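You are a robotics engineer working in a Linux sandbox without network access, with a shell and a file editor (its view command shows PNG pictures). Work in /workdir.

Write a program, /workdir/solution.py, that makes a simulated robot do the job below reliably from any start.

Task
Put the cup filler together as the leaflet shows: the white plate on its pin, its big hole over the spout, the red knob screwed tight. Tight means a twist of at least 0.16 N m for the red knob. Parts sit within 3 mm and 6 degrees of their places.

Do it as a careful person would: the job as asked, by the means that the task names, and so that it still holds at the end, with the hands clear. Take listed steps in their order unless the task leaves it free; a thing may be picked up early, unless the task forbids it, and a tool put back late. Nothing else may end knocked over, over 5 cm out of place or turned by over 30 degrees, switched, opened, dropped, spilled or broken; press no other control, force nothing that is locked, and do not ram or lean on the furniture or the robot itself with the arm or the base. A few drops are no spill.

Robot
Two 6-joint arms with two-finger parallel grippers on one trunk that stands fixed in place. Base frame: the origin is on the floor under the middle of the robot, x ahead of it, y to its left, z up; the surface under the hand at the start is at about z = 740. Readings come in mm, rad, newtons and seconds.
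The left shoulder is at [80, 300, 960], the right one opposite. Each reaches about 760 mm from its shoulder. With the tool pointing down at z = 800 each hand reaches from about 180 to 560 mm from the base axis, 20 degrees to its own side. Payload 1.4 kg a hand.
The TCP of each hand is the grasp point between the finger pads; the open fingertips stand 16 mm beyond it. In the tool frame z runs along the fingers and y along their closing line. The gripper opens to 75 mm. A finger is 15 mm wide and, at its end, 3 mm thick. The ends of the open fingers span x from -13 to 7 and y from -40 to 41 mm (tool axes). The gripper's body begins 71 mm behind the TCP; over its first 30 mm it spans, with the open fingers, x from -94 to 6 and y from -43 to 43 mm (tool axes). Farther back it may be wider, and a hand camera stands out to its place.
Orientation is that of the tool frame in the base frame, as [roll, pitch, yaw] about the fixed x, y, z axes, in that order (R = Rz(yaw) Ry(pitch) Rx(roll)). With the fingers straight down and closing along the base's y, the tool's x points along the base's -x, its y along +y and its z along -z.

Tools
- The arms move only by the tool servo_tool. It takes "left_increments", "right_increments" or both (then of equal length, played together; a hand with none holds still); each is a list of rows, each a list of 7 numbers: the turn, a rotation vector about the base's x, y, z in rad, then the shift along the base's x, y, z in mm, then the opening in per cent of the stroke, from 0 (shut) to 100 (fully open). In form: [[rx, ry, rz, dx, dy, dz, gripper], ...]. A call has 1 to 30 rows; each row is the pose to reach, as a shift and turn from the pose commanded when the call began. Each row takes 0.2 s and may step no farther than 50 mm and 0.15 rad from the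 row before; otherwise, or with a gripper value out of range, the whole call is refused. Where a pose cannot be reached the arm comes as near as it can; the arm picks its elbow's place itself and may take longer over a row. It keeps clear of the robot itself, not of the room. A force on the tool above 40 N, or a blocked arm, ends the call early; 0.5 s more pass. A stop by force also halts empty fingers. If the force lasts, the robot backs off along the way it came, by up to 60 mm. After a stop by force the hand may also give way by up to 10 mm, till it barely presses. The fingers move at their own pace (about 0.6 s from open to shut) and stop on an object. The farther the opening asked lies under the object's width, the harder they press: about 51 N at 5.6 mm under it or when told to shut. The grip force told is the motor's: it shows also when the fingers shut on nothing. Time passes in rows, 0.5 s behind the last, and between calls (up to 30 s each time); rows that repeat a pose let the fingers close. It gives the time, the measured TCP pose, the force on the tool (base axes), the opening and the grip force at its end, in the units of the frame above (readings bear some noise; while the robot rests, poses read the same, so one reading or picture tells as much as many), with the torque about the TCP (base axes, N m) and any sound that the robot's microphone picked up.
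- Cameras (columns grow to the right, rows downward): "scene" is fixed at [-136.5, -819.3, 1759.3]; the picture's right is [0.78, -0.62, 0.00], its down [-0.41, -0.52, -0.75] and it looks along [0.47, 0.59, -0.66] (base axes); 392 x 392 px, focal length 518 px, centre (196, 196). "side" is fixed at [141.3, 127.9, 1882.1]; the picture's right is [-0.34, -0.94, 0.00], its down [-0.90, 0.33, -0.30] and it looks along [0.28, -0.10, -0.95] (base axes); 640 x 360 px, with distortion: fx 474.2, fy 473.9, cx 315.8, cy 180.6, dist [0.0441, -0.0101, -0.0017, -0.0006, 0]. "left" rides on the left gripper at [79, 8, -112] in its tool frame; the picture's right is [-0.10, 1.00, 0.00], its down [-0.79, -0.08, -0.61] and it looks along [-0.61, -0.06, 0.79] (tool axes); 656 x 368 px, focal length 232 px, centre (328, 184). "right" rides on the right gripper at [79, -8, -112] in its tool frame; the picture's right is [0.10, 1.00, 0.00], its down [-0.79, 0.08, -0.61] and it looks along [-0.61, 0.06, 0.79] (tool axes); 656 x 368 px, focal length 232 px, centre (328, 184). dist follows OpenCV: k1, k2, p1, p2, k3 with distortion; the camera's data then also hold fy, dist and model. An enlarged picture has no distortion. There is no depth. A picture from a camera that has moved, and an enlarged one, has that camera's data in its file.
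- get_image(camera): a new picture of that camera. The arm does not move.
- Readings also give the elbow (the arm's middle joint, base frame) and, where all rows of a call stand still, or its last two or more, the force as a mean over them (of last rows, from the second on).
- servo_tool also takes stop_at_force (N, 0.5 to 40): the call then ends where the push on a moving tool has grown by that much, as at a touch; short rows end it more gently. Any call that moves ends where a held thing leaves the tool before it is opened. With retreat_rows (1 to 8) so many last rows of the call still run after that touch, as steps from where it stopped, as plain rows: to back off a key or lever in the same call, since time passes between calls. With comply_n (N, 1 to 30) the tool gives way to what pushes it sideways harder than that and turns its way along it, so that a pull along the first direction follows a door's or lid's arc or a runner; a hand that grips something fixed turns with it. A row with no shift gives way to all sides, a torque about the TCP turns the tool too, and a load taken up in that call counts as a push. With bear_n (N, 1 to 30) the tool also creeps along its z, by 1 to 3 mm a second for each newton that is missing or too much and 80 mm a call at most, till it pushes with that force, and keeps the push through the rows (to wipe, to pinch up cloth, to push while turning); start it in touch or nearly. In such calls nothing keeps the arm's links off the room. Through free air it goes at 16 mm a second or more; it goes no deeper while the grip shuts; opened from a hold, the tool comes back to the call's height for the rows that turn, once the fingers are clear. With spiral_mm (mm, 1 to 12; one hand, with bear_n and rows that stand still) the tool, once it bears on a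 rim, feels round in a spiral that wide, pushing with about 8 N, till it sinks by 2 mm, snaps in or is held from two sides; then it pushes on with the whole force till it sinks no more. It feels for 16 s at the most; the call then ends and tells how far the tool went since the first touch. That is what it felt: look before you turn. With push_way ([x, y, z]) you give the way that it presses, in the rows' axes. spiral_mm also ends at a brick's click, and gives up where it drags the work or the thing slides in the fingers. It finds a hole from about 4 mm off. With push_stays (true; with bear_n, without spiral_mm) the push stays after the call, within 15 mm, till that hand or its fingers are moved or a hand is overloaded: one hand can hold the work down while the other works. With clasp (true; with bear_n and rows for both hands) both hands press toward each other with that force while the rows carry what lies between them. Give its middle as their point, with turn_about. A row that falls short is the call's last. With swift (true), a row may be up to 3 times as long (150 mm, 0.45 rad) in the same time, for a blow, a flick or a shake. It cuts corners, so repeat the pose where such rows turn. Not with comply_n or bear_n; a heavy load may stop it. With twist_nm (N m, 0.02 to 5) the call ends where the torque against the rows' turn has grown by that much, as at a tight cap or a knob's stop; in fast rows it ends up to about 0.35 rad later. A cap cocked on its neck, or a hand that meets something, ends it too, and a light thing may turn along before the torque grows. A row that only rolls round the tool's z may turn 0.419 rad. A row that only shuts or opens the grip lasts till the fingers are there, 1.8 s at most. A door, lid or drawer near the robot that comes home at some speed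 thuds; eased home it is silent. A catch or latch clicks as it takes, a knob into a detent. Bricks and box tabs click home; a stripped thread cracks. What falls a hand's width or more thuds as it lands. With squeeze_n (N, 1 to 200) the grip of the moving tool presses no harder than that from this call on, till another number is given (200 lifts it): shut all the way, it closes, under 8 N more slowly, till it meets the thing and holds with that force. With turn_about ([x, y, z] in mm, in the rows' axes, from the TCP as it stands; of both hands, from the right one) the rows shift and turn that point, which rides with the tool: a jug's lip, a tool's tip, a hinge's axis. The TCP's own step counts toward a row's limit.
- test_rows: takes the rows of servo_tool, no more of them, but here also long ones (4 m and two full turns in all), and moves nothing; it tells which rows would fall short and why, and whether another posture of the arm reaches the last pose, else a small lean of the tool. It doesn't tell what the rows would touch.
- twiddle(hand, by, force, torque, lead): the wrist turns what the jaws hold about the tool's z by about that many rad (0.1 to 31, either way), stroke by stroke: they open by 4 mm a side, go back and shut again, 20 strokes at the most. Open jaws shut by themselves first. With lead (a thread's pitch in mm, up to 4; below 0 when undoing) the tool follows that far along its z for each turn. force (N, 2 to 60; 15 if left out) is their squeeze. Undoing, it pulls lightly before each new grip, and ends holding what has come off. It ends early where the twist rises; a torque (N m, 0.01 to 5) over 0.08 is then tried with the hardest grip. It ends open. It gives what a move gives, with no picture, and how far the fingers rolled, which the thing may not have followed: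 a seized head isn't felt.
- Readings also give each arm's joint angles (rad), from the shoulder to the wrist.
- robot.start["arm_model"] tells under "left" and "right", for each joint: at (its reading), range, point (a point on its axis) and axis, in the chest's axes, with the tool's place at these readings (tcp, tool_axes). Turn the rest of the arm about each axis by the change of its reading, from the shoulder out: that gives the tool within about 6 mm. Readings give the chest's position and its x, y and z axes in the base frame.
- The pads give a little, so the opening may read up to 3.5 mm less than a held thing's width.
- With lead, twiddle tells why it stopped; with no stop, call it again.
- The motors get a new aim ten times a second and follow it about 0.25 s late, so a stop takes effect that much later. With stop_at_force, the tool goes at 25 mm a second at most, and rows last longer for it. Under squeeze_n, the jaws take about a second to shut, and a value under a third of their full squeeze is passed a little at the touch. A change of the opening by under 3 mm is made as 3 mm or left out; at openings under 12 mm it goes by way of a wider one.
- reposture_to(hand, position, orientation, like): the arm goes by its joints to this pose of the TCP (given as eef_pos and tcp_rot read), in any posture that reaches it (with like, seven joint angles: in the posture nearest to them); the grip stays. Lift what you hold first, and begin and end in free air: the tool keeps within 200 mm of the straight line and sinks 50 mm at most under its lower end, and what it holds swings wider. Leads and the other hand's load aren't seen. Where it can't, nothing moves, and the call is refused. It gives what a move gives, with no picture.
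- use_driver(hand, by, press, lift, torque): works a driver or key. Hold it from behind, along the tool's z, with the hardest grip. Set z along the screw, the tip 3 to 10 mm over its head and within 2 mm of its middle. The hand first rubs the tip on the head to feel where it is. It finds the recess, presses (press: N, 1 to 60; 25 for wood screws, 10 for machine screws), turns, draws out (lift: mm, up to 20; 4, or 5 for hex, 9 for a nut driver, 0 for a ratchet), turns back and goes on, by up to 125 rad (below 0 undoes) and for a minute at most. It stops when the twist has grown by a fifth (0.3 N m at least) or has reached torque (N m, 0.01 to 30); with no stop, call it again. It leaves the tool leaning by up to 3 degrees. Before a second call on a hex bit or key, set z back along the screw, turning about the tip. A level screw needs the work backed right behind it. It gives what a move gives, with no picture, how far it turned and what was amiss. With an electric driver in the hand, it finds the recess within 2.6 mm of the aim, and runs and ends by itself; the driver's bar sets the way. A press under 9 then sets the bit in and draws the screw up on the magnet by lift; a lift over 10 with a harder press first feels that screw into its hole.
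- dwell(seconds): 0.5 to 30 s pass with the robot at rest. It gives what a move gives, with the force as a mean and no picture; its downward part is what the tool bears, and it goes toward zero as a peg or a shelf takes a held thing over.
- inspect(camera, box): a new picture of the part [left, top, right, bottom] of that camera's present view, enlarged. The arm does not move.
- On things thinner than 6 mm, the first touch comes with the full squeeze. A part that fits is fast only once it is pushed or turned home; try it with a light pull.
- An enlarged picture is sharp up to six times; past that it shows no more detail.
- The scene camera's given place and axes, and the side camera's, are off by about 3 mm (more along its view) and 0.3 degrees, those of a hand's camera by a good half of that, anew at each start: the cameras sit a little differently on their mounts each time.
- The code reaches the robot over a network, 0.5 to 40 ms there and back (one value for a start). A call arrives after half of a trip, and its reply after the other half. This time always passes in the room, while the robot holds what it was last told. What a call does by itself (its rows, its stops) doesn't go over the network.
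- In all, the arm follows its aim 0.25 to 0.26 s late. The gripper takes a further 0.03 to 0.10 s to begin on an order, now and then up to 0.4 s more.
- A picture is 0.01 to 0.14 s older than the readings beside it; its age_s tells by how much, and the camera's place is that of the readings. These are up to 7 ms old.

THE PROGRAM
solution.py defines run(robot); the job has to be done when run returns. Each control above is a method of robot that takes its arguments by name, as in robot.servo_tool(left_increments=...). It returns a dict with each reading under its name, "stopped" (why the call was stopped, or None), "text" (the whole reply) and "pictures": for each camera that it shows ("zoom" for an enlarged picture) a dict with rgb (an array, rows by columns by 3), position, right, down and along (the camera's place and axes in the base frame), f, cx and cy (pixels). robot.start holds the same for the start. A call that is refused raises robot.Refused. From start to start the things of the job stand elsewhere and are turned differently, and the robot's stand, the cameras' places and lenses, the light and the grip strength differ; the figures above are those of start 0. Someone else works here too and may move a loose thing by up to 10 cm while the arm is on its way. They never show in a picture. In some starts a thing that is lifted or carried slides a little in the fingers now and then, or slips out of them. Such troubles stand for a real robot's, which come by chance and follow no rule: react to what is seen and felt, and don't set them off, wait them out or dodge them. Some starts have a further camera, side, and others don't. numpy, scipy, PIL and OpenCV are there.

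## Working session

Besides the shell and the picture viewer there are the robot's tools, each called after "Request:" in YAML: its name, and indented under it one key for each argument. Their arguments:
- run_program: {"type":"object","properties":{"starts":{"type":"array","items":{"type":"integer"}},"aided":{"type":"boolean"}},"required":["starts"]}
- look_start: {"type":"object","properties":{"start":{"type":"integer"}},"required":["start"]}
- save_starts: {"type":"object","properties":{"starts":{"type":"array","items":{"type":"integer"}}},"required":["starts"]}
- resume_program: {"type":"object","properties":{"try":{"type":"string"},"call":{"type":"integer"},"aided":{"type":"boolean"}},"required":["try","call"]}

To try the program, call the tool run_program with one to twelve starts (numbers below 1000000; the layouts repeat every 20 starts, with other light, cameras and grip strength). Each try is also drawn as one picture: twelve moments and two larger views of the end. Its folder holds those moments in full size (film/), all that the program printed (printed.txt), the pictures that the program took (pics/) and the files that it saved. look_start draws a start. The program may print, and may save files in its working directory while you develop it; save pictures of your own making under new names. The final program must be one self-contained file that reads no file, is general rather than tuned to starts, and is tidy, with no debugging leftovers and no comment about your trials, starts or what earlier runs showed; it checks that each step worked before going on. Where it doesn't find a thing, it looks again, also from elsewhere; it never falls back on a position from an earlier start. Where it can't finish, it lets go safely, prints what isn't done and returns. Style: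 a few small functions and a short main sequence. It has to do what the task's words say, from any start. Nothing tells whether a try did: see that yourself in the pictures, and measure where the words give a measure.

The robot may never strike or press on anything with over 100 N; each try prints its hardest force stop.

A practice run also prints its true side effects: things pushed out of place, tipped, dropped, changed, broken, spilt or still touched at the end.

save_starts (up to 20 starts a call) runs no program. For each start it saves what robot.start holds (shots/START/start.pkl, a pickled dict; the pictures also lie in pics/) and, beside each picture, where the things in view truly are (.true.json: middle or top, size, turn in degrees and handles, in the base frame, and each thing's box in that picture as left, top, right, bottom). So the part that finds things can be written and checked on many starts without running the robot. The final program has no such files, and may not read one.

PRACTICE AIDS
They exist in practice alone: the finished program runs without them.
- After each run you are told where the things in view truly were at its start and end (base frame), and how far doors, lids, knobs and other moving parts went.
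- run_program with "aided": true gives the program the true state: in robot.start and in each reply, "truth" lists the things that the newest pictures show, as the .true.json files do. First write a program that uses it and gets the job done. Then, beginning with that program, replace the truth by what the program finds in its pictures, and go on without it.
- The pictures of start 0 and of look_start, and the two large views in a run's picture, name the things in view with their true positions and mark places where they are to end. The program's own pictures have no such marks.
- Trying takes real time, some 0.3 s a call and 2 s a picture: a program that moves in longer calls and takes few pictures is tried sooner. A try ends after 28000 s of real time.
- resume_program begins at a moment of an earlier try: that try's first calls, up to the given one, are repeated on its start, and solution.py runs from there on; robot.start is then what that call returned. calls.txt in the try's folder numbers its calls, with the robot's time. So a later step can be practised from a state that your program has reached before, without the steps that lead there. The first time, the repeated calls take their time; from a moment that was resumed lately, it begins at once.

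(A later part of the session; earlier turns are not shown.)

```bash
cd /workdir && ls src dev && wc -l src/*.py && cat src/a_geometry.py src/b_shapes.py src/c_models.py
```

```text
dev:
P1.pkl
base.py
cal_fix.py
cal_parts.py
calib.py
drop.py
ed.py
err.pkl
fall0.py
first
fix.pkl
frames.py
go.py
hooks.py
kin.py
lg.py
lg.sh
lib.py
mkfirst.py
models0.py
models1.py
mont.py
ok.py
parts.pkl
pnp.pkl
pnp.py
recal.py
recal2.py
recal3.py
rs.py
safe_v1.py
sq.py
src_v1
src_v2
st.py
t1.py
t1.txt
t10.py
t11.py
t12.py
t13.py
t14.py
t15.py
t2.py
t20.py
t21.py
t22.py
t23.py
t3.py
t4.py
t5.py
t6.py
t7.py
t8.py
t9.py
vis0.py
x1.py
x2.py
x3.py
x4.py
x5.py
x6.py

src:
a_geometry.py
b_shapes.py
c_models.py
d_vision.py
e_arm.py
f_scene.py
g_cell.py
h_job.py
   92 src/a_geometry.py
  115 src/b_shapes.py
  110 src/c_models.py
  279 src/d_vision.py
  170 src/e_arm.py
   90 src/f_scene.py
  187 src/g_cell.py
  314 src/h_job.py
 1357 total
"""Assemble the cup filler: spout, plate, wheel, four cups, knob, bridge, hopper.

The arms' readings are too coarse for the fits, so every move is steered by the hand
cameras: solid models of the machine and its parts are fitted to the edges in the pictures.
Lengths are in mm, angles in rad, poses are 4 x 4 matrices in the base frame.
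"""
from collections import namedtuple
from contextlib import suppress

import cv2
import numpy as np
from numpy.linalg import inv, norm
from scipy.spatial.transform import Rotation

DEG = np.pi / 180
UP = np.array([0.0, 0.0, 1.0])


class Trouble(Exception):
    """A step did not work out."""


# ---------------------------------------------------------------- poses

def turn(vector):
    return cv2.Rodrigues(np.asarray(vector, float))[0]


def turn_of(R):
    return Rotation.from_matrix(R[:3, :3]).as_rotvec()


def pose(R=np.eye(3), p=(0, 0, 0)):
    T = np.eye(4)
    T[:3, :3], T[:3, 3] = R, p
    return T


def at(x=0, y=0, z=0, yaw=0):
    return pose(turn([0, 0, yaw]), (x, y, z))


def lifted(T, height):
    return at(z=height) @ T


def apply(T, P):
    return np.asarray(P, float) @ T[:3, :3].T + T[:3, 3]


def placed(poses, P):
    """The points as each of many poses places them."""
    return P @ poses[:, :3, :3].transpose(0, 2, 1) + poses[:, None, :3, 3]


def unit(v):
    return v / np.maximum(norm(v, axis=-1, keepdims=True), 1e-9)


def nudged(T, twist, pivot=None):
    """T turned by twist[:3] about the pivot (its own origin if none) and shifted by twist[3:]."""
    pivot = T[:3, 3] if pivot is None else pivot
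    R = turn(twist[:3])
    return pose(R, pivot - R @ pivot + twist[3:]) @ T


def twist_between(A, B):
    """The twist that nudges pose A to pose B."""
    return np.r_[turn_of(B[:3, :3] @ A[:3, :3].T), B[:3, 3] - A[:3, 3]]


def yaw_of(T):
    return np.arctan2(T[1, 0] - T[0, 1], T[0, 0] + T[1, 1])


def tilt_of(T):
    return np.arccos(np.clip(T[2, 2], -1, 1))


def heading_of(T):
    return np.arctan2(-T[0, 1], T[1, 1])


def wrap(angle, period=2 * np.pi):
    return (angle + period / 2) % period - period / 2


def tool(p, heading, lean):
    """A tool pose with a level closing line, whose fingers lean from straight down toward the heading."""
    return pose(turn([0, 0, heading]) @ turn([0, -lean, 0]) @ np.diag([-1.0, 1, -1]), p)


# ---------------------------------------------------------------- solid models

def solid(z0, z1, r0, r1=None, x=0, y=0, hx=0, hy=0, lobes=0, hole=0, rims='bt'):
    """An upright cone, or a box of half sizes hx, hy grown by the radius. rims: which outlines show."""
    return dict(z0=z0, z1=z1, r0=r0, r1=r0 if r1 is None else r1, x=x, y=y, hx=hx, hy=hy,
                lobes=lobes, hole=hole, rims=rims)


def has_corners(s):
    return s['hx'] > 0 and s['r1'] == 0


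def rim_points(s, angle, level, corner=None):
    """Points of a solid's lower (level 0) or upper (level 1) outline."""
    corner = np.sign(np.c_[np.cos(angle), np.sin(angle)]) if corner is None else corner
    r = s['r%d' % level] + s['lobes'] * np.cos(8 * angle)
    return np.c_[s['x'] + corner[:, 0] * s['hx'] + r * np.cos(angle),
                 s['y'] + corner[:, 1] * s['hy'] + r * np.sin(angle),
                 np.full(len(angle), s['z%d' % level], float)]


def rim_samples(s, level, step):
    """Evenly spread points of that outline, with their tangents."""
    P, D = [], []
    if not s['hx']:
        n = 4 * int(np.clip(s['r0'] * np.pi / 2 / step, 3, 22))
        angle = (np.arange(n) + 0.5) * 2 * np.pi / n
        P.append(rim_points(s, angle, level))
        D.append(unit(rim_points(s, angle + 1e-4, level) - P[0]))
    for k, (nx, ny) in enumerate([(1, 0), (0, 1), (-1, 0), (0, -1)]):
        half = s['hy'] if nx else s['hx']
        if half:
            n = int(np.clip(2 * half / step, 3, 36))
            t = (2 * np.arange(n) + 1) / n - 1
            P.append(rim_points(s, np.full(n, k * np.pi / 2), level, np.c_[nx + t * ny, ny + t * nx]))
            D.append(np.tile([-ny, nx, 0.0], (n, 1)))
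    return np.vstack(P), np.vstack(D)


class Shape:
    """A union of solids less its holes; tells which edges a camera can see."""

    def __init__(self, solids, step=3.0):
        self.solids, self.step = solids, step
        self.table = {k: np.array([s[k] for s in solids], np.float32) for k in solids[0] if k != 'rims'}
        self.height = float(self.table['z1'].max())
        found = []
        for s in solids:
            found += [rim_samples(s, level, step) for level in (0, 1) if 'bt'[level] in s['rims']]
            if has_corners(s) and s['rims']:
                found.append(self.uprights(s, (np.arange(4) + 0.5) * np.pi / 2))
        P, D = map(np.vstack, zip(*found))
        real = self.is_crease(P, D)
        self.P, self.D = P[real], D[real]
        self.bounds = np.array([P.min(0) - 1.5, P.max(0) + 1.5])

    def is_crease(self, P, D):
        a = unit(np.cross(D, np.where(np.abs(D[:, 2:]) < 0.5, UP, [1.0, 0, 0])))
        b = np.cross(D, a)
        inside = sum(self.distance(P + 0.5 * (a * np.cos(t) + b * np.sin(t))) < 0
                     for t in (np.arange(16) + 0.5) * np.pi / 8)
        return inside % 8 != 0

    def uprights(self, s, angle):
        low, high = rim_points(s, angle, 0), rim_points(s, angle, 1)
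        n = int(np.clip((s['z1'] - s['z0']) / self.step * 1.3, 1, 30))
        t = (np.arange(n)[:, None] + 0.5) / n
        return (low[:, None] + (high - low)[:, None] * t).reshape(-1, 3), np.repeat(unit(high - low), n, 0)

    def edges(self, eye):
        """The creases, and the sides of the round solids as seen from the eye."""
        P, D = [self.P], [self.D]
        angle = np.arange(97) * np.pi / 48 + 0.01
        for s in self.solids:
            if not (s['hole'] or has_corners(s) or s['z1'] - s['z0'] < 2.5):
                low = rim_points(s, angle, 0)
                out = np.cross(rim_points(s, angle + 1e-4, 0) - low, rim_points(s, angle, 1) - low)
                facing = ((eye - low) * out).sum(1)
                k = np.nonzero(facing[:-1] * facing[1:] < 0)[0]
                p, d = self.uprights(s, angle[k] + np.pi / 48 * facing[k] / (facing[k] - facing[k + 1]))
                P.append(p), D.append(d)
        return np.vstack(P), np.vstack(D)

    def resting(self, tilt):
        """Its pose, tilted so, with its lowest point at height 0 and its middle over the origin."""
        T = pose(turn([0, tilt, 0])) @ at(z=-self.height / 2)
        return lifted(T, -apply(T, self.P)[:, 2].min())

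    def distance(self, P):
        """Rough signed distance of points from the surface."""
        t, P = self.table, P.astype(np.float32)
        dx, dy, z = P[:, :1] - t['x'], P[:, 1:2] - t['y'], P[:, 2:]
        qx, qy = np.abs(dx) - t['hx'], np.abs(dy) - t['hy']
        r = t['r0'] + (t['r1'] - t['r0']) * np.clip((z - t['z0']) / (t['z1'] - t['z0']), 0, 1)
        if t['lobes'].any():
            r = r + t['lobes'] * np.cos(8 * np.arctan2(dy, dx))
        d = np.hypot(np.maximum(qx, 0), np.maximum(qy, 0)) + np.minimum(np.maximum(qx, qy), 0) - r
        d = np.maximum(d, np.maximum(t['z0'] - z, z - t['z1']) - t['hole'])
        hole = t['hole'] > 0
        body = d[:, ~hole].min(1)
        return np.maximum(body, -d[:, hole].min(1)) if hole.any() else body

    def hides(self, P, eye, margin=-0.12):
        """Whether the shape, grown by the margin, stands between each point and the eye."""
        way = unit(eye - P) + 1e-9
        walls = (self.bounds[:, None] - P) / way
        t = np.maximum(walls.min(0).max(1), 0.8 + 3 * max(margin, 0))
        end = np.minimum(walls.max(0).min(1), norm(eye - P, axis=1))
        hidden, live = np.zeros(len(P), bool), np.nonzero(t < end)[0]
        while len(live):
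            d = self.distance(P[live] + way[live] * t[live, None]) - margin
            hidden[live[d < 0]] = True
            t[live] += np.maximum(0.9 * d, np.minimum(0.7 + 0.04 * t[live], 2.5))
            live = live[(d >= 0) & (t[live] < end[live])]
        return hidden
# The machine's frame: origin on the table under the shaft, x from the spout's ring to the posts.
ARM = 48.0
QUARTERS = [(1, 0), (0, 1), (0, -1), (-1, 0)]
MACHINE = Shape(
    [solid(0, 6.5, 0, x=-4.6, hx=79.5, hy=117.6),
     solid(6.5, 102, 3, x=22.8, hx=35.8, hy=46.9, rims=''),
     solid(102, 103.7, 3, 2.2, x=22.8, hx=35.8, hy=46.9, rims='t'),
     solid(102, 105, 0, x=22.8, hx=34, hy=45, rims=''),
     solid(105, 145.4, 0, hx=6, hy=6),
     solid(145.4, 148.8, 1.6, 0, hx=4.4, hy=4.4, rims='t'),
     solid(148.8, 160.8, 3.9, rims=''),
     solid(160.8, 161.8, 3.9, 2.95, rims='t'),
     solid(105, 109.1, 2.95, x=20, y=-24),
     solid(109.1, 110.7, 2.95, 1.5, x=20, y=-24, rims='t'),
     solid(59, 66, 24, x=-ARM),
     solid(59, 66, 17.1, x=-ARM, hole=1),
     solid(59, 66, 0, x=-19, hx=8, hy=8, rims='')]
    + [s for y in (-100, 100) for s in (solid(6.5, 138.9, 7.95, x=ARM, y=y, rims='t'),
                                        solid(138.9, 161, 5, x=ARM, y=y, rims=''),
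                                        solid(161, 164.9, 5, 3, x=ARM, y=y, rims='t'))], 4)
SPOUT = Shape([solid(0, 1.5, 14.4, 15.9, rims=''), solid(1.5, 20.3, 15.9, rims='b'), solid(20.3, 31.9, 21.1, 25, rims='b'),
               solid(31.9, 57, 25, rims='t'), solid(31.9, 57, 21.8, hole=1, rims='t'),
               solid(20.3, 31.9, 13, 21.8, hole=1, rims=''), solid(0, 20.3, 13, hole=1, rims='b')])
PLATE = Shape([solid(0, 6, 76), solid(6, 22, 16), solid(0, 22, 9.3, hole=1),
               solid(0, 6, 17.9, x=-ARM, hole=1), solid(0, 6, 3.5, x=20, y=-24, hole=1)])
WHEEL = Shape([solid(0, 6, 76), solid(6, 21.2, 15, rims='b'), solid(21.2, 21.9, 15, 14.4, rims='t'),
               solid(0, 21.9, 0, hx=6.3, hy=6.3, hole=1)]
              + [solid(0, 6, 20.2, x=ARM * x, y=ARM * y, hole=1) for x, y in QUARTERS])
CUP = Shape([solid(0, 1.6, 17.6, 19.2, rims=''), solid(1.6, 21, 19.2, rims='b'), solid(21, 37, 22.7),
             solid(0, 37, 15.8, hole=1)])
KNOB = Shape([solid(0, 0.85, 14.4, 15.3, lobes=0.62, rims=''), solid(0.85, 18.8, 15.3, lobes=0.62),
              solid(18.8, 20, 15.3, 14.2, lobes=0.62, rims='t'), solid(0, 20, 4.05, hole=1)], 2.5)
BRIDGE = Shape([solid(14.1, 24, 28), solid(14.1, 24, 11, hy=100), solid(14.1, 24, 21.1, hole=1)]
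               + [s for y in (-100, 100) for s in (solid(0, 14.1, 11, y=y, rims='b'), solid(0, 24, 5.5, y=y, hole=1))])
HOPPER = Shape([solid(0, 1.5, 18.5, 20, rims=''), solid(1.5, 12, 20, rims='b'), solid(12, 17.5, 26.2),
                solid(17.5, 62, 21.7, 48.4, rims=''), solid(62, 92, 48.4, rims='t'),
                solid(62, 92, 45.2, hole=3, rims='t'),
                solid(17.5, 62, 18.7, 45.2, hole=1, rims=''), solid(0, 17.5, 17, hole=1, rims='b')])
TABLE, BASE = 740.0, 6.5

# A finger in the tool frame: z, x of its front edge, thickness. Its back edge lies at x = 7.5.
FINGER = np.array([(15, -3, 3), (8, -10, 5), (0, -18, 7.5), (-10, -28, 10.5), (-20, -38, 14), (-35, -56, 20), (-55, -95, 29)])
PINCH = np.array([2.0, 0, 10])


def gripper(gap):
    """Corner points, in the tool frame, of the two fingers, the slide and the motor."""
    fingers = [[(x, side * (gap / 2 + y), z) for z, front, thick in FINGER
                for x, y in ((7.5, 0), (7.5, thick), (front / 2, thick), (front, 0), (front, min(thick, 5)))]
               for side in (1, -1)]
    slide = [(x, y, z) for x in (6, -44, -94) for y in (-45, 0, 45) for z in (-57, -85)]
    motor = [(30 * np.cos(a) - 43, 30 * np.sin(a), z) for a in np.arange(8) * np.pi / 4 for z in (-85, -140, -190)]
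    return [np.array(points, float) for points in (*fingers, slide, motor)]


def gripper_skin(gap):
    """Points spread over the gripper and its camera, in the tool frame."""
    z = np.r_[15:-20:-3.5, -20:-56:-7]
    front, thick = (np.interp(-z, -FINGER[:, 0], FINGER[:, k]) for k in (1, 2))
    skin = [np.c_[7.5 + (front - 7.5) * t, side * (gap / 2 + out * thick * min(1, 2.3 - 2 * t)), z]
            for t in np.linspace(0, 1, 6) for out in (0, 1) for side in (1, -1)]
    skin += [np.mgrid[-94:7:11, -45:46:10, -85:-56:28].reshape(3, -1).T, gripper(gap)[3],
             np.mgrid[70:101:15, -20:21:10, -135:-104:15].reshape(3, -1).T, np.mgrid[0:70:10, 0:1, -118:-117].reshape(3, -1).T]
    return np.vstack(skin)


class Kind:
    """A kind of part. period: the turn after which it looks the same (0: any). colour: a test on r, g, b
    relative to the table's. holds: over which width, and at which spot (ahead, aside, up), the fingers can
    pinch it. gates: the heights over its seat at which it meets a guide. tilts: how it may lie after a fall."""

    def __init__(self, name, shape, count, period, colour, holds, gates, tilts):
        self.name, self.shape, self.count, self.period, self.colour = name, shape, count, period * DEG, colour
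        self.holds, self.gates, self.size = holds, gates, norm(shape.P[:, :2], axis=1).max()
        self.fallen = [shape.resting(tilt * DEG) for tilt in tilts]


def orange(r, g, b):
    return (r > 1.2 * g) & (g > 1.35 * b)


def grey(r, g, b):
    return (b > 1.06 * r) & (b < 1.7 * r) & (g > 0.35)


def blue(r, g, b):
    return (b > 2 * r) & (b > 1.4 * g)


def red(r, g, b):
    return (r > 1.6 * g) & (g < 1.35 * b)


def black(r, g, b):
    return (r < 0.62) & (b < 0.8) & (b < 1.8 * r)


def teal(r, g, b):
    return (g > 1.32 * r) & (b > g) & (b < 1.35 * g) & (g > 0.15)


KINDS = SPOUT_KIND, PLATE_KIND, WHEEL_KIND, CUP_KIND, KNOB_KIND, BRIDGE_KIND, HOPPER_KIND = (
    Kind('spout', SPOUT, 1, 0, orange, [(50, (0, 0, 44))], [20.3], [73, 180]),
    Kind('plate', PLATE, 1, 360, grey, [(32, (0, 0, 16))], [56.8, 43.8, 5.7], []),
    Kind('wheel', WHEEL, 1, 90, grey, [(30, (0, 0, 16))], [34.8, 21.8], []),
    Kind('cup', CUP, 4, 0, blue, [(45.4, (0, 0, 30))], [21], [79, 180]),
    Kind('knob', KNOB, 1, 45, red, [(30, (0, 0, 11.5))], [12.9], [90]),
    Kind('bridge', BRIDGE, 1, 180, black, [(56, (0, 0, 20))], [26], []),
    Kind('hopper', HOPPER, 1, 0, grey, [(6.5, (11, 45.3, 80)), (6.5, (11, -45.3, 80)), (52.4, (0, 0, 14))], [12],
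         [66, 180]))
```

```bash
cd /workdir && cat src/d_vision.py src/e_arm.py
```

```text
# ---------------------------------------------------------------- fitting models to pictures

def doubt(tilt, yaw, xy, z):
    return np.array([tilt * DEG, tilt * DEG, yaw * DEG, xy, xy, z])


class Posed:
    """Something whose pose T is fitted. doubt: how far its pivot may be from where the anchor pose has it.
    After a fit, seen counts the edge points that were looked for and match is the share that was found."""

    def __init__(self, T, doubt=None, pivot=(0, 0, 0)):
        self.T, self.doubt, self.lever = T, doubt, at(*pivot)
        self.anchor = self.carrier = None
        self.match = self.seen = 0

    @property
    def pivot(self):
        return (self.T @ self.lever)[:3, 3]


class Body(Posed):
    def __init__(self, shape, T, doubt=None):
        super().__init__(T, doubt, (0, 0, shape.height / 2))
        self.shape = shape


class Shot(Posed):
    """Pictures from one place of a camera."""

    def __init__(self, views, T, doubt=None, pivot=(0, 0, 0)):
        super().__init__(T, doubt, pivot)
        self.views = views


class View:
    """One picture. Pixel coordinates count from the middle of the first pixel."""

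    def __init__(self, picture):
        self.rgb, self.f = picture['rgb'], picture['f']
        self.centre = np.array([picture['cx'], picture['cy']]) - 0.5
        u, _, w = np.linalg.svd(np.c_[picture['right'], picture['down'], picture['along']])
        self.told = pose(u @ w, picture['position'])
        self.size = np.array(self.rgb.shape[1::-1])
        self.smooth = cv2.GaussianBlur(self.rgb.astype(np.float32), (0, 0), 0.7)
        self.free = np.zeros(self.rgb.shape[:2], bool)
        self.free[4:-4, 4:-4] = True
        self.fields = {}

    def cover_gripper(self, T, gap, margin=2.0):
        """Ignore what a gripper at pose T, in the camera's frame, may hide of the thing that it holds."""
        mask, pieces, sideways = np.zeros(self.free.shape, np.uint8), gripper(gap), T[:3, 1] @ unit(T[:3, 3])
        if abs(sideways) > 0.5:
            del pieces[int(sideways < 0)]
        for Q in (apply(T, piece) for piece in pieces):
            Q = Q[Q[:, 2] > 25]
            if len(Q) > 2:
                outline = [cv2.convexHull(np.round(self.pixels(Q)).astype(np.int32))]
                cv2.fillPoly(mask, outline, 1)
                cv2.polylines(mask, outline, True, 1, int(2 * margin * self.f / Q[:, 2].max()) + 3)
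        self.free &= mask == 0
        return self

    def pixels(self, Q):
        """Where points given in the camera's frame appear."""
        return Q[..., :2] / np.maximum(Q[..., 2:], 1) * self.f + self.centre

    def index(self, uv):
        return (np.clip(uv[..., 1] + 0.5, 0, self.size[1] - 1).astype(int),
                np.clip(uv[..., 0] + 0.5, 0, self.size[0] - 1).astype(int))

    def field(self, reach):
        """For 12 directions, how clearly an edge of that direction passes within reach of each pixel."""
        if reach not in self.fields:
            gx, gy = (cv2.Sobel(self.smooth, -1, *d, scale=1 / 8) for d in ((1, 0), (0, 1)))
            xx, xy, yy = (gx * gx).mean(2), (gx * gy).mean(2), (gy * gy).mean(2)
            strength, angle = np.sqrt(xx + yy), 0.5 * np.arctan2(2 * xy, xx - yy)
            strength = np.clip((strength - 1.2) / 6, 0, 1) * strength / (cv2.dilate(strength, np.ones((3, 3))) + 1e-3)
            kernel = cv2.getStructuringElement(cv2.MORPH_ELLIPSE, (2 * (reach // 2) + 1,) * 2)
            F = np.array([cv2.GaussianBlur(cv2.dilate(strength * np.exp(-(wrap(angle - k * np.pi / 12, np.pi) / 0.3) ** 2),
                                                      kernel), (0, 0), 0.4 * reach) for k in range(12)])
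            self.fields[reach] = F - 0.7 * F.mean(0)
        return self.fields[reach]

    def support(self, poses, P, D, reach):
        """How well the edge points agree with the picture for each of many poses in the camera's frame."""
        scores, field = [], self.field(reach)
        for T in np.array_split(poses.astype(np.float32), len(poses) // 2000 + 1):
            R = T[:, :3, :3].transpose(0, 2, 1)
            Q = P.astype(np.float32) @ R + T[:, None, :3, 3]
            uv = self.pixels(Q)
            along = self.pixels(Q + 0.5 * D.astype(np.float32) @ R) - uv
            way = np.round(np.arctan2(along[..., 0], -along[..., 1]) * 12 / np.pi).astype(int) % 12
            row, col = self.index(uv)
            free = self.free[row, col]
            scores.append((field[way, row, col] * free).sum(1) / np.maximum(free.sum(1), 0.6 * len(P)))
        return np.concatenate(scores)

    def steps_across(self, uv, normal, reach):
        """Offsets and strengths of the three clearest steps in colour along each normal."""
        s = np.arange(-reach - 1.5, reach + 1.6, 0.5)
        line = uv[:, None] + normal[:, None] * s[:, None]
        along = (normal[:, ::-1] * [1, -1])[:, None]
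        colour = sum(cv2.remap(self.smooth, (line + k * along).astype(np.float32), None, cv2.INTER_LINEAR,
                               borderMode=cv2.BORDER_REPLICATE) for k in (-1.6, -0.5, 0.5, 1.6)) / 4
        slope = norm(colour[:, 2:] - colour[:, :-2], axis=2) / np.sqrt(3)
        slope = cv2.GaussianBlur(slope, (3, 1), 0)
        a, b, c = slope[:, :-2], slope[:, 1:-1], slope[:, 2:]
        peak = np.where((b > a) & (b >= c) & (b > 2.5), b, 0)
        offset = s[2:-2] + 0.25 * (a - c) / np.minimum(a - 2 * b + c, -1e-6)
        best = np.argsort(-peak, axis=1)[:, :3]
        return np.take_along_axis(offset, best, 1), np.take_along_axis(peak, best, 1)


def visible_edges(body, view, camera, others=()):
    """The body's edge points and tangents, in its own frame, that the view should show."""
    eye = apply(inv(body.T), camera[:3, 3])
    P, D = body.shape.edges(eye)
    Q = apply(inv(camera) @ body.T, P)
    ok = (Q[:, 2] > 20) & view.free[view.index(view.pixels(Q))] & (np.abs((unit(eye - P) * D).sum(1)) < 0.97)
    ok[ok] = ~body.shape.hides(P[ok], eye)
    for other in others:
        if other is not body:
            back = inv(other.T)
            ok[ok] = ~other.shape.hides(apply(back @ body.T, P[ok]), apply(back, camera[:3, 3]), 0.3)
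    return P[ok], D[ok]


class Track:
    """The edge points of one body in one view, with the steps in the picture that they may belong to."""

    def __init__(self, body, shot, view, others):
        self.body, self.shot, self.view = body, shot, view
        self.P, self.D = visible_edges(body, view, shot.T, others)

    def search(self, reach):
        T = inv(self.shot.T) @ self.body.T
        self.origin = self.view.pixels(apply(T, self.P))
        along = unit(self.view.pixels(apply(T, self.P + 0.05 * self.D)) - self.origin)
        self.normal = along[:, ::-1] * [-1, 1]
        self.offset, self.peak = self.view.steps_across(self.origin, self.normal, reach + 1)

    def misfit(self, reach):
        """Each point's distance from its step, its weight, its place, and the distance's gradient in space."""
        X = apply(self.body.T, self.P)
        Q = apply(inv(self.shot.T), X)
        gap = self.offset - ((self.view.pixels(Q) - self.origin) * self.normal).sum(1)[:, None]
        best = np.where(self.peak > 0, (gap / reach) ** 2 - 0.15 * np.log1p(self.peak), 1e9).argmin(1)[:, None]
        gap, peak = np.take_along_axis(gap, best, 1)[:, 0], np.take_along_axis(self.peak, best, 1)[:, 0]
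        weight = np.minimum(peak / 8, 1) * np.maximum(0, 1 - (gap / reach) ** 2) ** 2
        slope = np.c_[self.normal, -(self.normal * Q[:, :2]).sum(1) / Q[:, 2]] * self.view.f / Q[:, 2:]
        return gap, weight, X, slope @ self.shot.T[:3, :3].T


def refine(shots, bodies, others=(), reaches=(6, 4, 2.5, 1.6), held=()):
    """Move the cameras and bodies that are in doubt, and not held still, until the bodies' edges lie on the
    pictures' edges. A body with a carrier also moves along with that camera."""
    free = [t for t in shots + bodies if t.doubt is not None and t not in held]
    slot = {t: slice(6 * i, 6 * i + 6) for i, t in enumerate(free)}
    anchors = {t: t.T if t.anchor is None else t.anchor for t in free}
    for stage, reach in enumerate(reaches):
        if stage in (0, 3):
            tracks = [Track(b, s, v, [*bodies, *others]) for s in shots for v in s.views for b in bodies]
            tracks = [t for t in tracks if len(t.P)]
        for track in tracks:
            track.search(reach)
        for _ in range(3 if free else 0):
            H, g = np.zeros((6 * len(free),) * 2), np.zeros(6 * len(free))
            for t, k in slot.items():
                H[k, k] += np.diag(t.doubt ** -2.0)
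                g[k] += twist_between(t.T @ t.lever, anchors[t] @ t.lever) / t.doubt ** 2
            for track in tracks:
                gap, weight, X, slope = track.misfit(reach)
                J, weight = np.zeros((len(gap), len(g))), weight / (0.6 * reach) ** 2
                for t, sign in ((track.body, 1), (track.body.carrier, 1), (track.shot, -1)):
                    if t in slot:
                        J[:, slot[t]] += sign * np.c_[np.cross(X - t.pivot, slope), slope]
                H += J.T @ (J * weight[:, None])
                g += J.T @ (weight * gap)
            step = np.linalg.solve(H, g)
            moves = {t: nudged(np.eye(4), step[k], t.pivot) for t, k in slot.items()}
            for t in free:
                carried = moves.get(t.carrier, np.eye(4))
                t.T, anchors[t] = carried @ moves[t] @ t.T, carried @ anchors[t]
    weights = [track.misfit(1.6)[1] for track in tracks]
    for t in shots + bodies:
        own = [w for w, track in zip(weights, tracks) if t in (track.body, track.shot)]
        t.seen = sum(map(len, own))
        t.match = sum(w.sum() for w in own) / max(t.seen, 1)


def scatter(T, doubt, pivot, count):
    """Poses spread at random round T."""
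    twists = RANDOM.normal(size=(count, 6)) * doubt
    twists[0] = 0
    moves = np.tile(np.eye(4), (count, 1, 1))
    moves[:, :3, :3] = Rotation.from_rotvec(twists[:, :3]).as_matrix()
    moves[:, :3, 3] = pivot - moves[:, :3, :3] @ pivot + twists[:, 3:]
    return moves @ T


RANDOM = np.random.default_rng(0)


def thinned(P, D, count):
    k = np.linspace(0, len(P) - 1, min(count, len(P))).astype(int)
    return P[k], D[k]


def best_of(thing, starts, shot, bodies, others, reaches=(8, 6, 4, 2.5, 1.6)):
    """Refine the pose of a shot or body alone from several starts and keep the one that matches best."""
    anchor, results = thing.anchor, []
    thing.anchor = thing.T if anchor is None else anchor
    for T in starts:
        thing.T = T
        refine([shot], bodies, others, reaches, held=[t for t in [shot] + bodies if t is not thing])
        results.append((thing.match, thing.seen, thing.T))
    thing.match, thing.seen, thing.T = max(results, key=lambda r: r[0] * r[1] / (r[1] + 30))
    thing.anchor = anchor
    return thing.match


def likeliest(view, poses, P, D, reach, keep, bonus=0):
    """Indices of the best supported poses (in the camera's frame) that differ visibly from each other."""
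    order = np.argsort(-view.support(poses, P, D, reach) - bonus)[:200]
    uv = view.pixels(placed(poses[order], P[::4]))
    chosen = []
    for i in range(len(order)):
        if len(chosen) < keep and all(norm(uv[i] - uv[j], axis=1).mean() > reach for j in chosen):
            chosen.append(i)
    return order[chosen]


def outline(shot, bodies, others):
    """Some of the bodies' edge points and tangents that the shot should show, in the base frame."""
    edges = [(b.T, *visible_edges(b, shot.views[0], shot.T, [*bodies, *others])) for b in bodies]
    return thinned(np.vstack([apply(T, P) for T, P, _ in edges]), np.vstack([D @ T[:3, :3].T for T, _, D in edges]), 150)


def locate_camera(shot, bodies, others=(), count=12000):
    """Search the whole of the shot's doubt for the camera pose that shows the bodies as they are."""
    P, D = outline(shot, bodies, others)
    shot.match = 0.0
    if len(P) >= 60:
        cameras = scatter(shot.T, shot.doubt, shot.pivot, count)
        best_of(shot, cameras[likeliest(shot.views[0], inv(cameras), P, D, 6, 3)], shot, bodies, others)
    return shot.match


def locate_body(shot, body, others=(), count=6000, along=np.zeros(3)):
    """Search the whole of the body's doubt, and some way along a line, for the pose in which the shot shows it."""
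    view = shot.views[0]
    P, D = thinned(*visible_edges(body, view, shot.T, others), 140)
    body.match = 0.0
    if len(P) >= 20:
        poses = scatter(body.T, body.doubt, body.pivot, count)
        poses[:, :3, 3] += RANDOM.normal(size=(count, 1)) * along
        best_of(body, poses[likeliest(view, inv(shot.T) @ poses, P, D, 6, 4)], shot, [body], others)
    return body.match



def place_hand(own, across, part, bodies, others):
    """Find where a camera and the part that it carries stand, by its own view of the bodies and another of the part."""
    part.carrier, camera, carried, results = own, own.T, part.T, []
    for spread in (0, 1, 2.5):
        own.T, part.T, moves = camera, carried, np.eye(4)[None]
        P, D = outline(own, bodies, [part])
        if spread and len(P) > 20:
            moves, seen = scatter(moves[0], own.doubt * spread, own.pivot, 20000), outline(across, [part], bodies)
            bonus = 0.5 * across.views[0].support(inv(across.T) @ moves, *seen, 4) if len(seen[0]) > 10 else 0
            moves = moves[likeliest(own.views[0], inv(moves @ camera), P, D, 8, 3, bonus)]
        for move in moves:
            own.T, part.T = move @ camera, move @ carried
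            refine([own, across], bodies + [part], others, (9, 6, 4, 2.5), held=bodies + [across])
            results.append((own.match + part.match, own.T, part.T))
        if max(r[0] for r in results) > 1.35:
            break
    _, own.T, part.T = max(results, key=lambda r: r[0])
    part.carrier = None
# ---------------------------------------------------------------- the arms

STROKE = 75.0
LEVER = np.array([200.0, 200, 200, 1, 1, 1])


class Chain:
    """An arm's joints as the robot describes them."""

    def __init__(self, model, chest):
        self.joints = [i for i, axis in enumerate(model['axis']) if norm(axis) > 0.5]
        self.rest, self.limits, self.axes, self.points = (
            np.array(model[k], float)[self.joints] for k in ('at', 'range', 'axis', 'point'))
        self.axes, self.chest = unit(self.axes), chest
        self.tcp = pose(Rotation.from_matrix(np.transpose(model['tool_axes'])).as_matrix(), model['tcp'])
        self.shoulder = apply(chest, self.points[0])

    def forward(self, q):
        """The tool's pose, and its twist for each joint."""
        T, axes, points = self.chest, [], []
        for axis, point, angle in zip(self.axes, self.points, q - self.rest):
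            axes.append(T[:3, :3] @ axis), points.append(apply(T, point))
            R = turn(axis * angle)
            T = T @ pose(R, point - R @ point)
        T = T @ self.tcp
        return T, np.c_[axes, np.cross(axes, T[:3, 3] - points)].T

    def solve(self, goal, q):
        """Joint angles near q for the goal, and by how much they miss it."""
        for _ in range(25):
            T, J = self.forward(q)
            miss, J = twist_between(T, goal) * LEVER, J * LEVER[:, None]
            if norm(miss) < 0.02:
                break
            step = np.linalg.solve(J.T @ J + 25 * np.eye(6), J.T @ miss)
            q = q + step * min(1, 0.4 / np.abs(step).max())
        return q, norm(miss)


class Arm:
    """One arm. It learns from sightings how its true pose T differs from its readings, and moves by true poses."""

    PRIOR = np.r_[[4 * DEG] * 6, doubt(0.5, 0.5, 30, 15), doubt(1, 1, 4, 4)]
    NOISE = doubt(0.5, 0.5, 2.5, 2.5)

    def __init__(self, robot, hand):
        start = robot.start
        self.robot, self.hand, self.side = robot, hand, 1 if hand == 'left' else -1
        self.chain = Chain(start['arm_model'][hand], pose(np.transpose(start['chest axes']), start['chest position']))
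        self.errors, self.spread, self.sightings = np.zeros(18), np.diag(self.PRIOR ** 2), []
        self.leftover, self.opening, self.load = (np.zeros(6), np.zeros(3)), STROKE, None
        self.take(start)
        self.mount = inv(self.read) @ View(start['pictures'][hand]).told

    def take(self, reply):
        value = {k[len(self.hand) + 1:]: v for k, v in reply.items() if k.startswith(self.hand + '_')}
        self.read = pose(Rotation.from_euler('xyz', value['tcp_rot']).as_matrix(), value['eef_pos'])
        self.q = self.chain.solve(self.read, np.array(value['joint angles'])[self.chain.joints])[0]
        self.gap, self.force, self.torque = value['finger_gap'], value['wrist_force'], value['wrist_torque']
        self.reply, modelled = reply, self.model(self.q)[0]
        self.T = nudged(modelled, self.unmodelled(modelled))

    def mounts(self):
        return nudged(np.eye(4), self.errors[6:12], self.chain.shoulder), nudged(np.eye(4), self.errors[12:])

    def model(self, q):
        """The true pose at these readings, and its twist for each of the errors."""
        base, tip = self.mounts()
        T, J = self.chain.forward(q + self.errors[:6])
        T, by_base = base @ T @ tip, np.eye(6)
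        by_base[3:, :3] = np.cross(np.eye(3), T[:3, 3] - self.chain.shoulder).T
        return T, np.c_[J, by_base, np.kron(np.eye(2), T[:3, :3])]

    def unmodelled(self, T):
        """What the model missed at the last sighting, fading with the distance from there."""
        twist, where = self.leftover
        return twist * np.exp(-(norm(T[:3, 3] - where) / 200) ** 4)

    def sighted(self, T, learn=False):
        """Take note that the tool truly stands at T."""
        if learn:
            self.sightings = [s for s in self.sightings if norm(s[0] - self.q) > 0.2] + [(self.q, T)]
            for _ in range(3):
                H, g = np.diag(self.PRIOR ** -2), -self.errors / self.PRIOR ** 2
                for q, seen in self.sightings:
                    modelled, J = self.model(q)
                    H += (J.T / self.NOISE ** 2) @ J
                    g += (J.T / self.NOISE ** 2) @ twist_between(modelled, seen)
                self.spread = inv(H)
                self.errors += self.spread @ g
        self.T = T
        self.rely_on(self.q, T)

    def rely_on(self, q, T):
        self.leftover = twist_between(self.model(q)[0], T), T[:3, 3]

    def doubt(self):
        J = self.model(self.q)[1]
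        return np.sqrt(np.diag(J @ self.spread @ J.T) + (1.5 * self.NOISE) ** 2)

    def joints_for(self, T, q=None):
        """The joint readings at which the tool truly stands at T, and by how much they miss it."""
        base, tip = self.mounts()
        goal = inv(base) @ nudged(T, -self.unmodelled(T)) @ inv(tip)
        q, miss = self.chain.solve(goal, (self.q if q is None else q) + self.errors[:6])
        return q - self.errors[:6], miss

    def room(self, T):
        """How far, in rad, the joints stay from their limits and the elbow from straight at T."""
        q, miss = self.joints_for(T, self.chain.rest)
        limits = self.chain.limits
        return -1.0 if miss > 1 else min((q - limits[:, 0]).min(), (limits[:, 1] - q).min(), q[2] - 0.5)

    def play(self, twists, **options):
        rows = [[*map(float, twist), 100 * self.opening / STROKE] for twist in twists]
        self.take(self.robot.servo_tool(**{self.hand + '_increments': rows}, **options))
        return self.reply['stopped']

    def move(self, *poses, pace=35.0, rest=2, **options):
        """Go through these poses by pace mm a row; the other arm makes way if need be. Returns why it stopped, if so."""
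        path, q = [self.read], self.q
        for T in poses:
            q, last = self.joints_for(T, q)[0], path[-1]
            way = twist_between(last, self.chain.forward(q)[0])
            n = int(max(norm(way[3:]) / pace, norm(way[:3]) / 0.11) + 1)
            path += [nudged(last, way * k / n) for k in range(1, n + 1)]
        for _ in range(20):
            rows, path = path[1:29], path[28:]
            stopped = self.play([twist_between(self.read, T) for T in rows + rows[-1:] * rest], **options)
            if 'other arm' in self.reply['text']:
                self.mate.play([np.array([0, 0, 0, -10, -20 * self.side, 5]) * k for k in (1, 2, 2, 2)])
                path = rows + path[1:]
                nearest = int(np.argmin([norm(twist_between(self.read, T) * LEVER) for T in path]))
                path = [self.read, *path[nearest:]]
            if stopped or len(path) < 2:
                return stopped

    def grip(self, opening, squeeze=200):
        self.opening = float(np.clip(opening, 0, STROKE))
        self.play([np.zeros(6)] * 3, squeeze_n=squeeze)

    def holds(self):
        return self.load is not None and self.gap > 0.6 and abs(self.gap - self.load.width) < 6

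    def check_hold(self):
        if self.load and self.load.source and not self.holds():
            raise Trouble(f'the {self.load.kind.name} is not in the fingers')

    def view(self, picture):
        return View(picture).cover_gripper(inv(self.mount), self.gap)

    def shot(self):
        """The camera's whole picture."""
        picture = self.robot.get_image(camera=self.hand)['pictures'][self.hand]
        self.wide = self.view(picture)
        return Shot([self.wide], self.T @ self.mount, self.doubt(), inv(self.mount)[:3, 3])

    def closeup(self, camera, point, radius):
        """An enlarged picture round a point, for the camera's true pose."""
        Q, size = apply(inv(camera), point), self.wide.size
        half = size / size[1] * np.clip(self.wide.f * radius / max(Q[2], 50), size[1] / 10, size[1] / 2.5)
        middle = np.clip(self.wide.pixels(Q), half, size - half)
        box = [int(v) for v in np.r_[middle - half, middle + half]]
        return self.view(self.robot.inspect(camera=self.hand, box=box)['pictures']['zoom'])

    def aimed(self, eye, target):
        """The tool pose that puts the camera at the eye, with the target clear of the fingers."""
        way = np.subtract(target, eye)
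        T = tool(eye, np.arctan2(way[1], way[0]), np.arctan2(norm(way[:2]), -way[2]) - 18 * DEG)
        return T @ at(*-self.mount[:3, 3])
```

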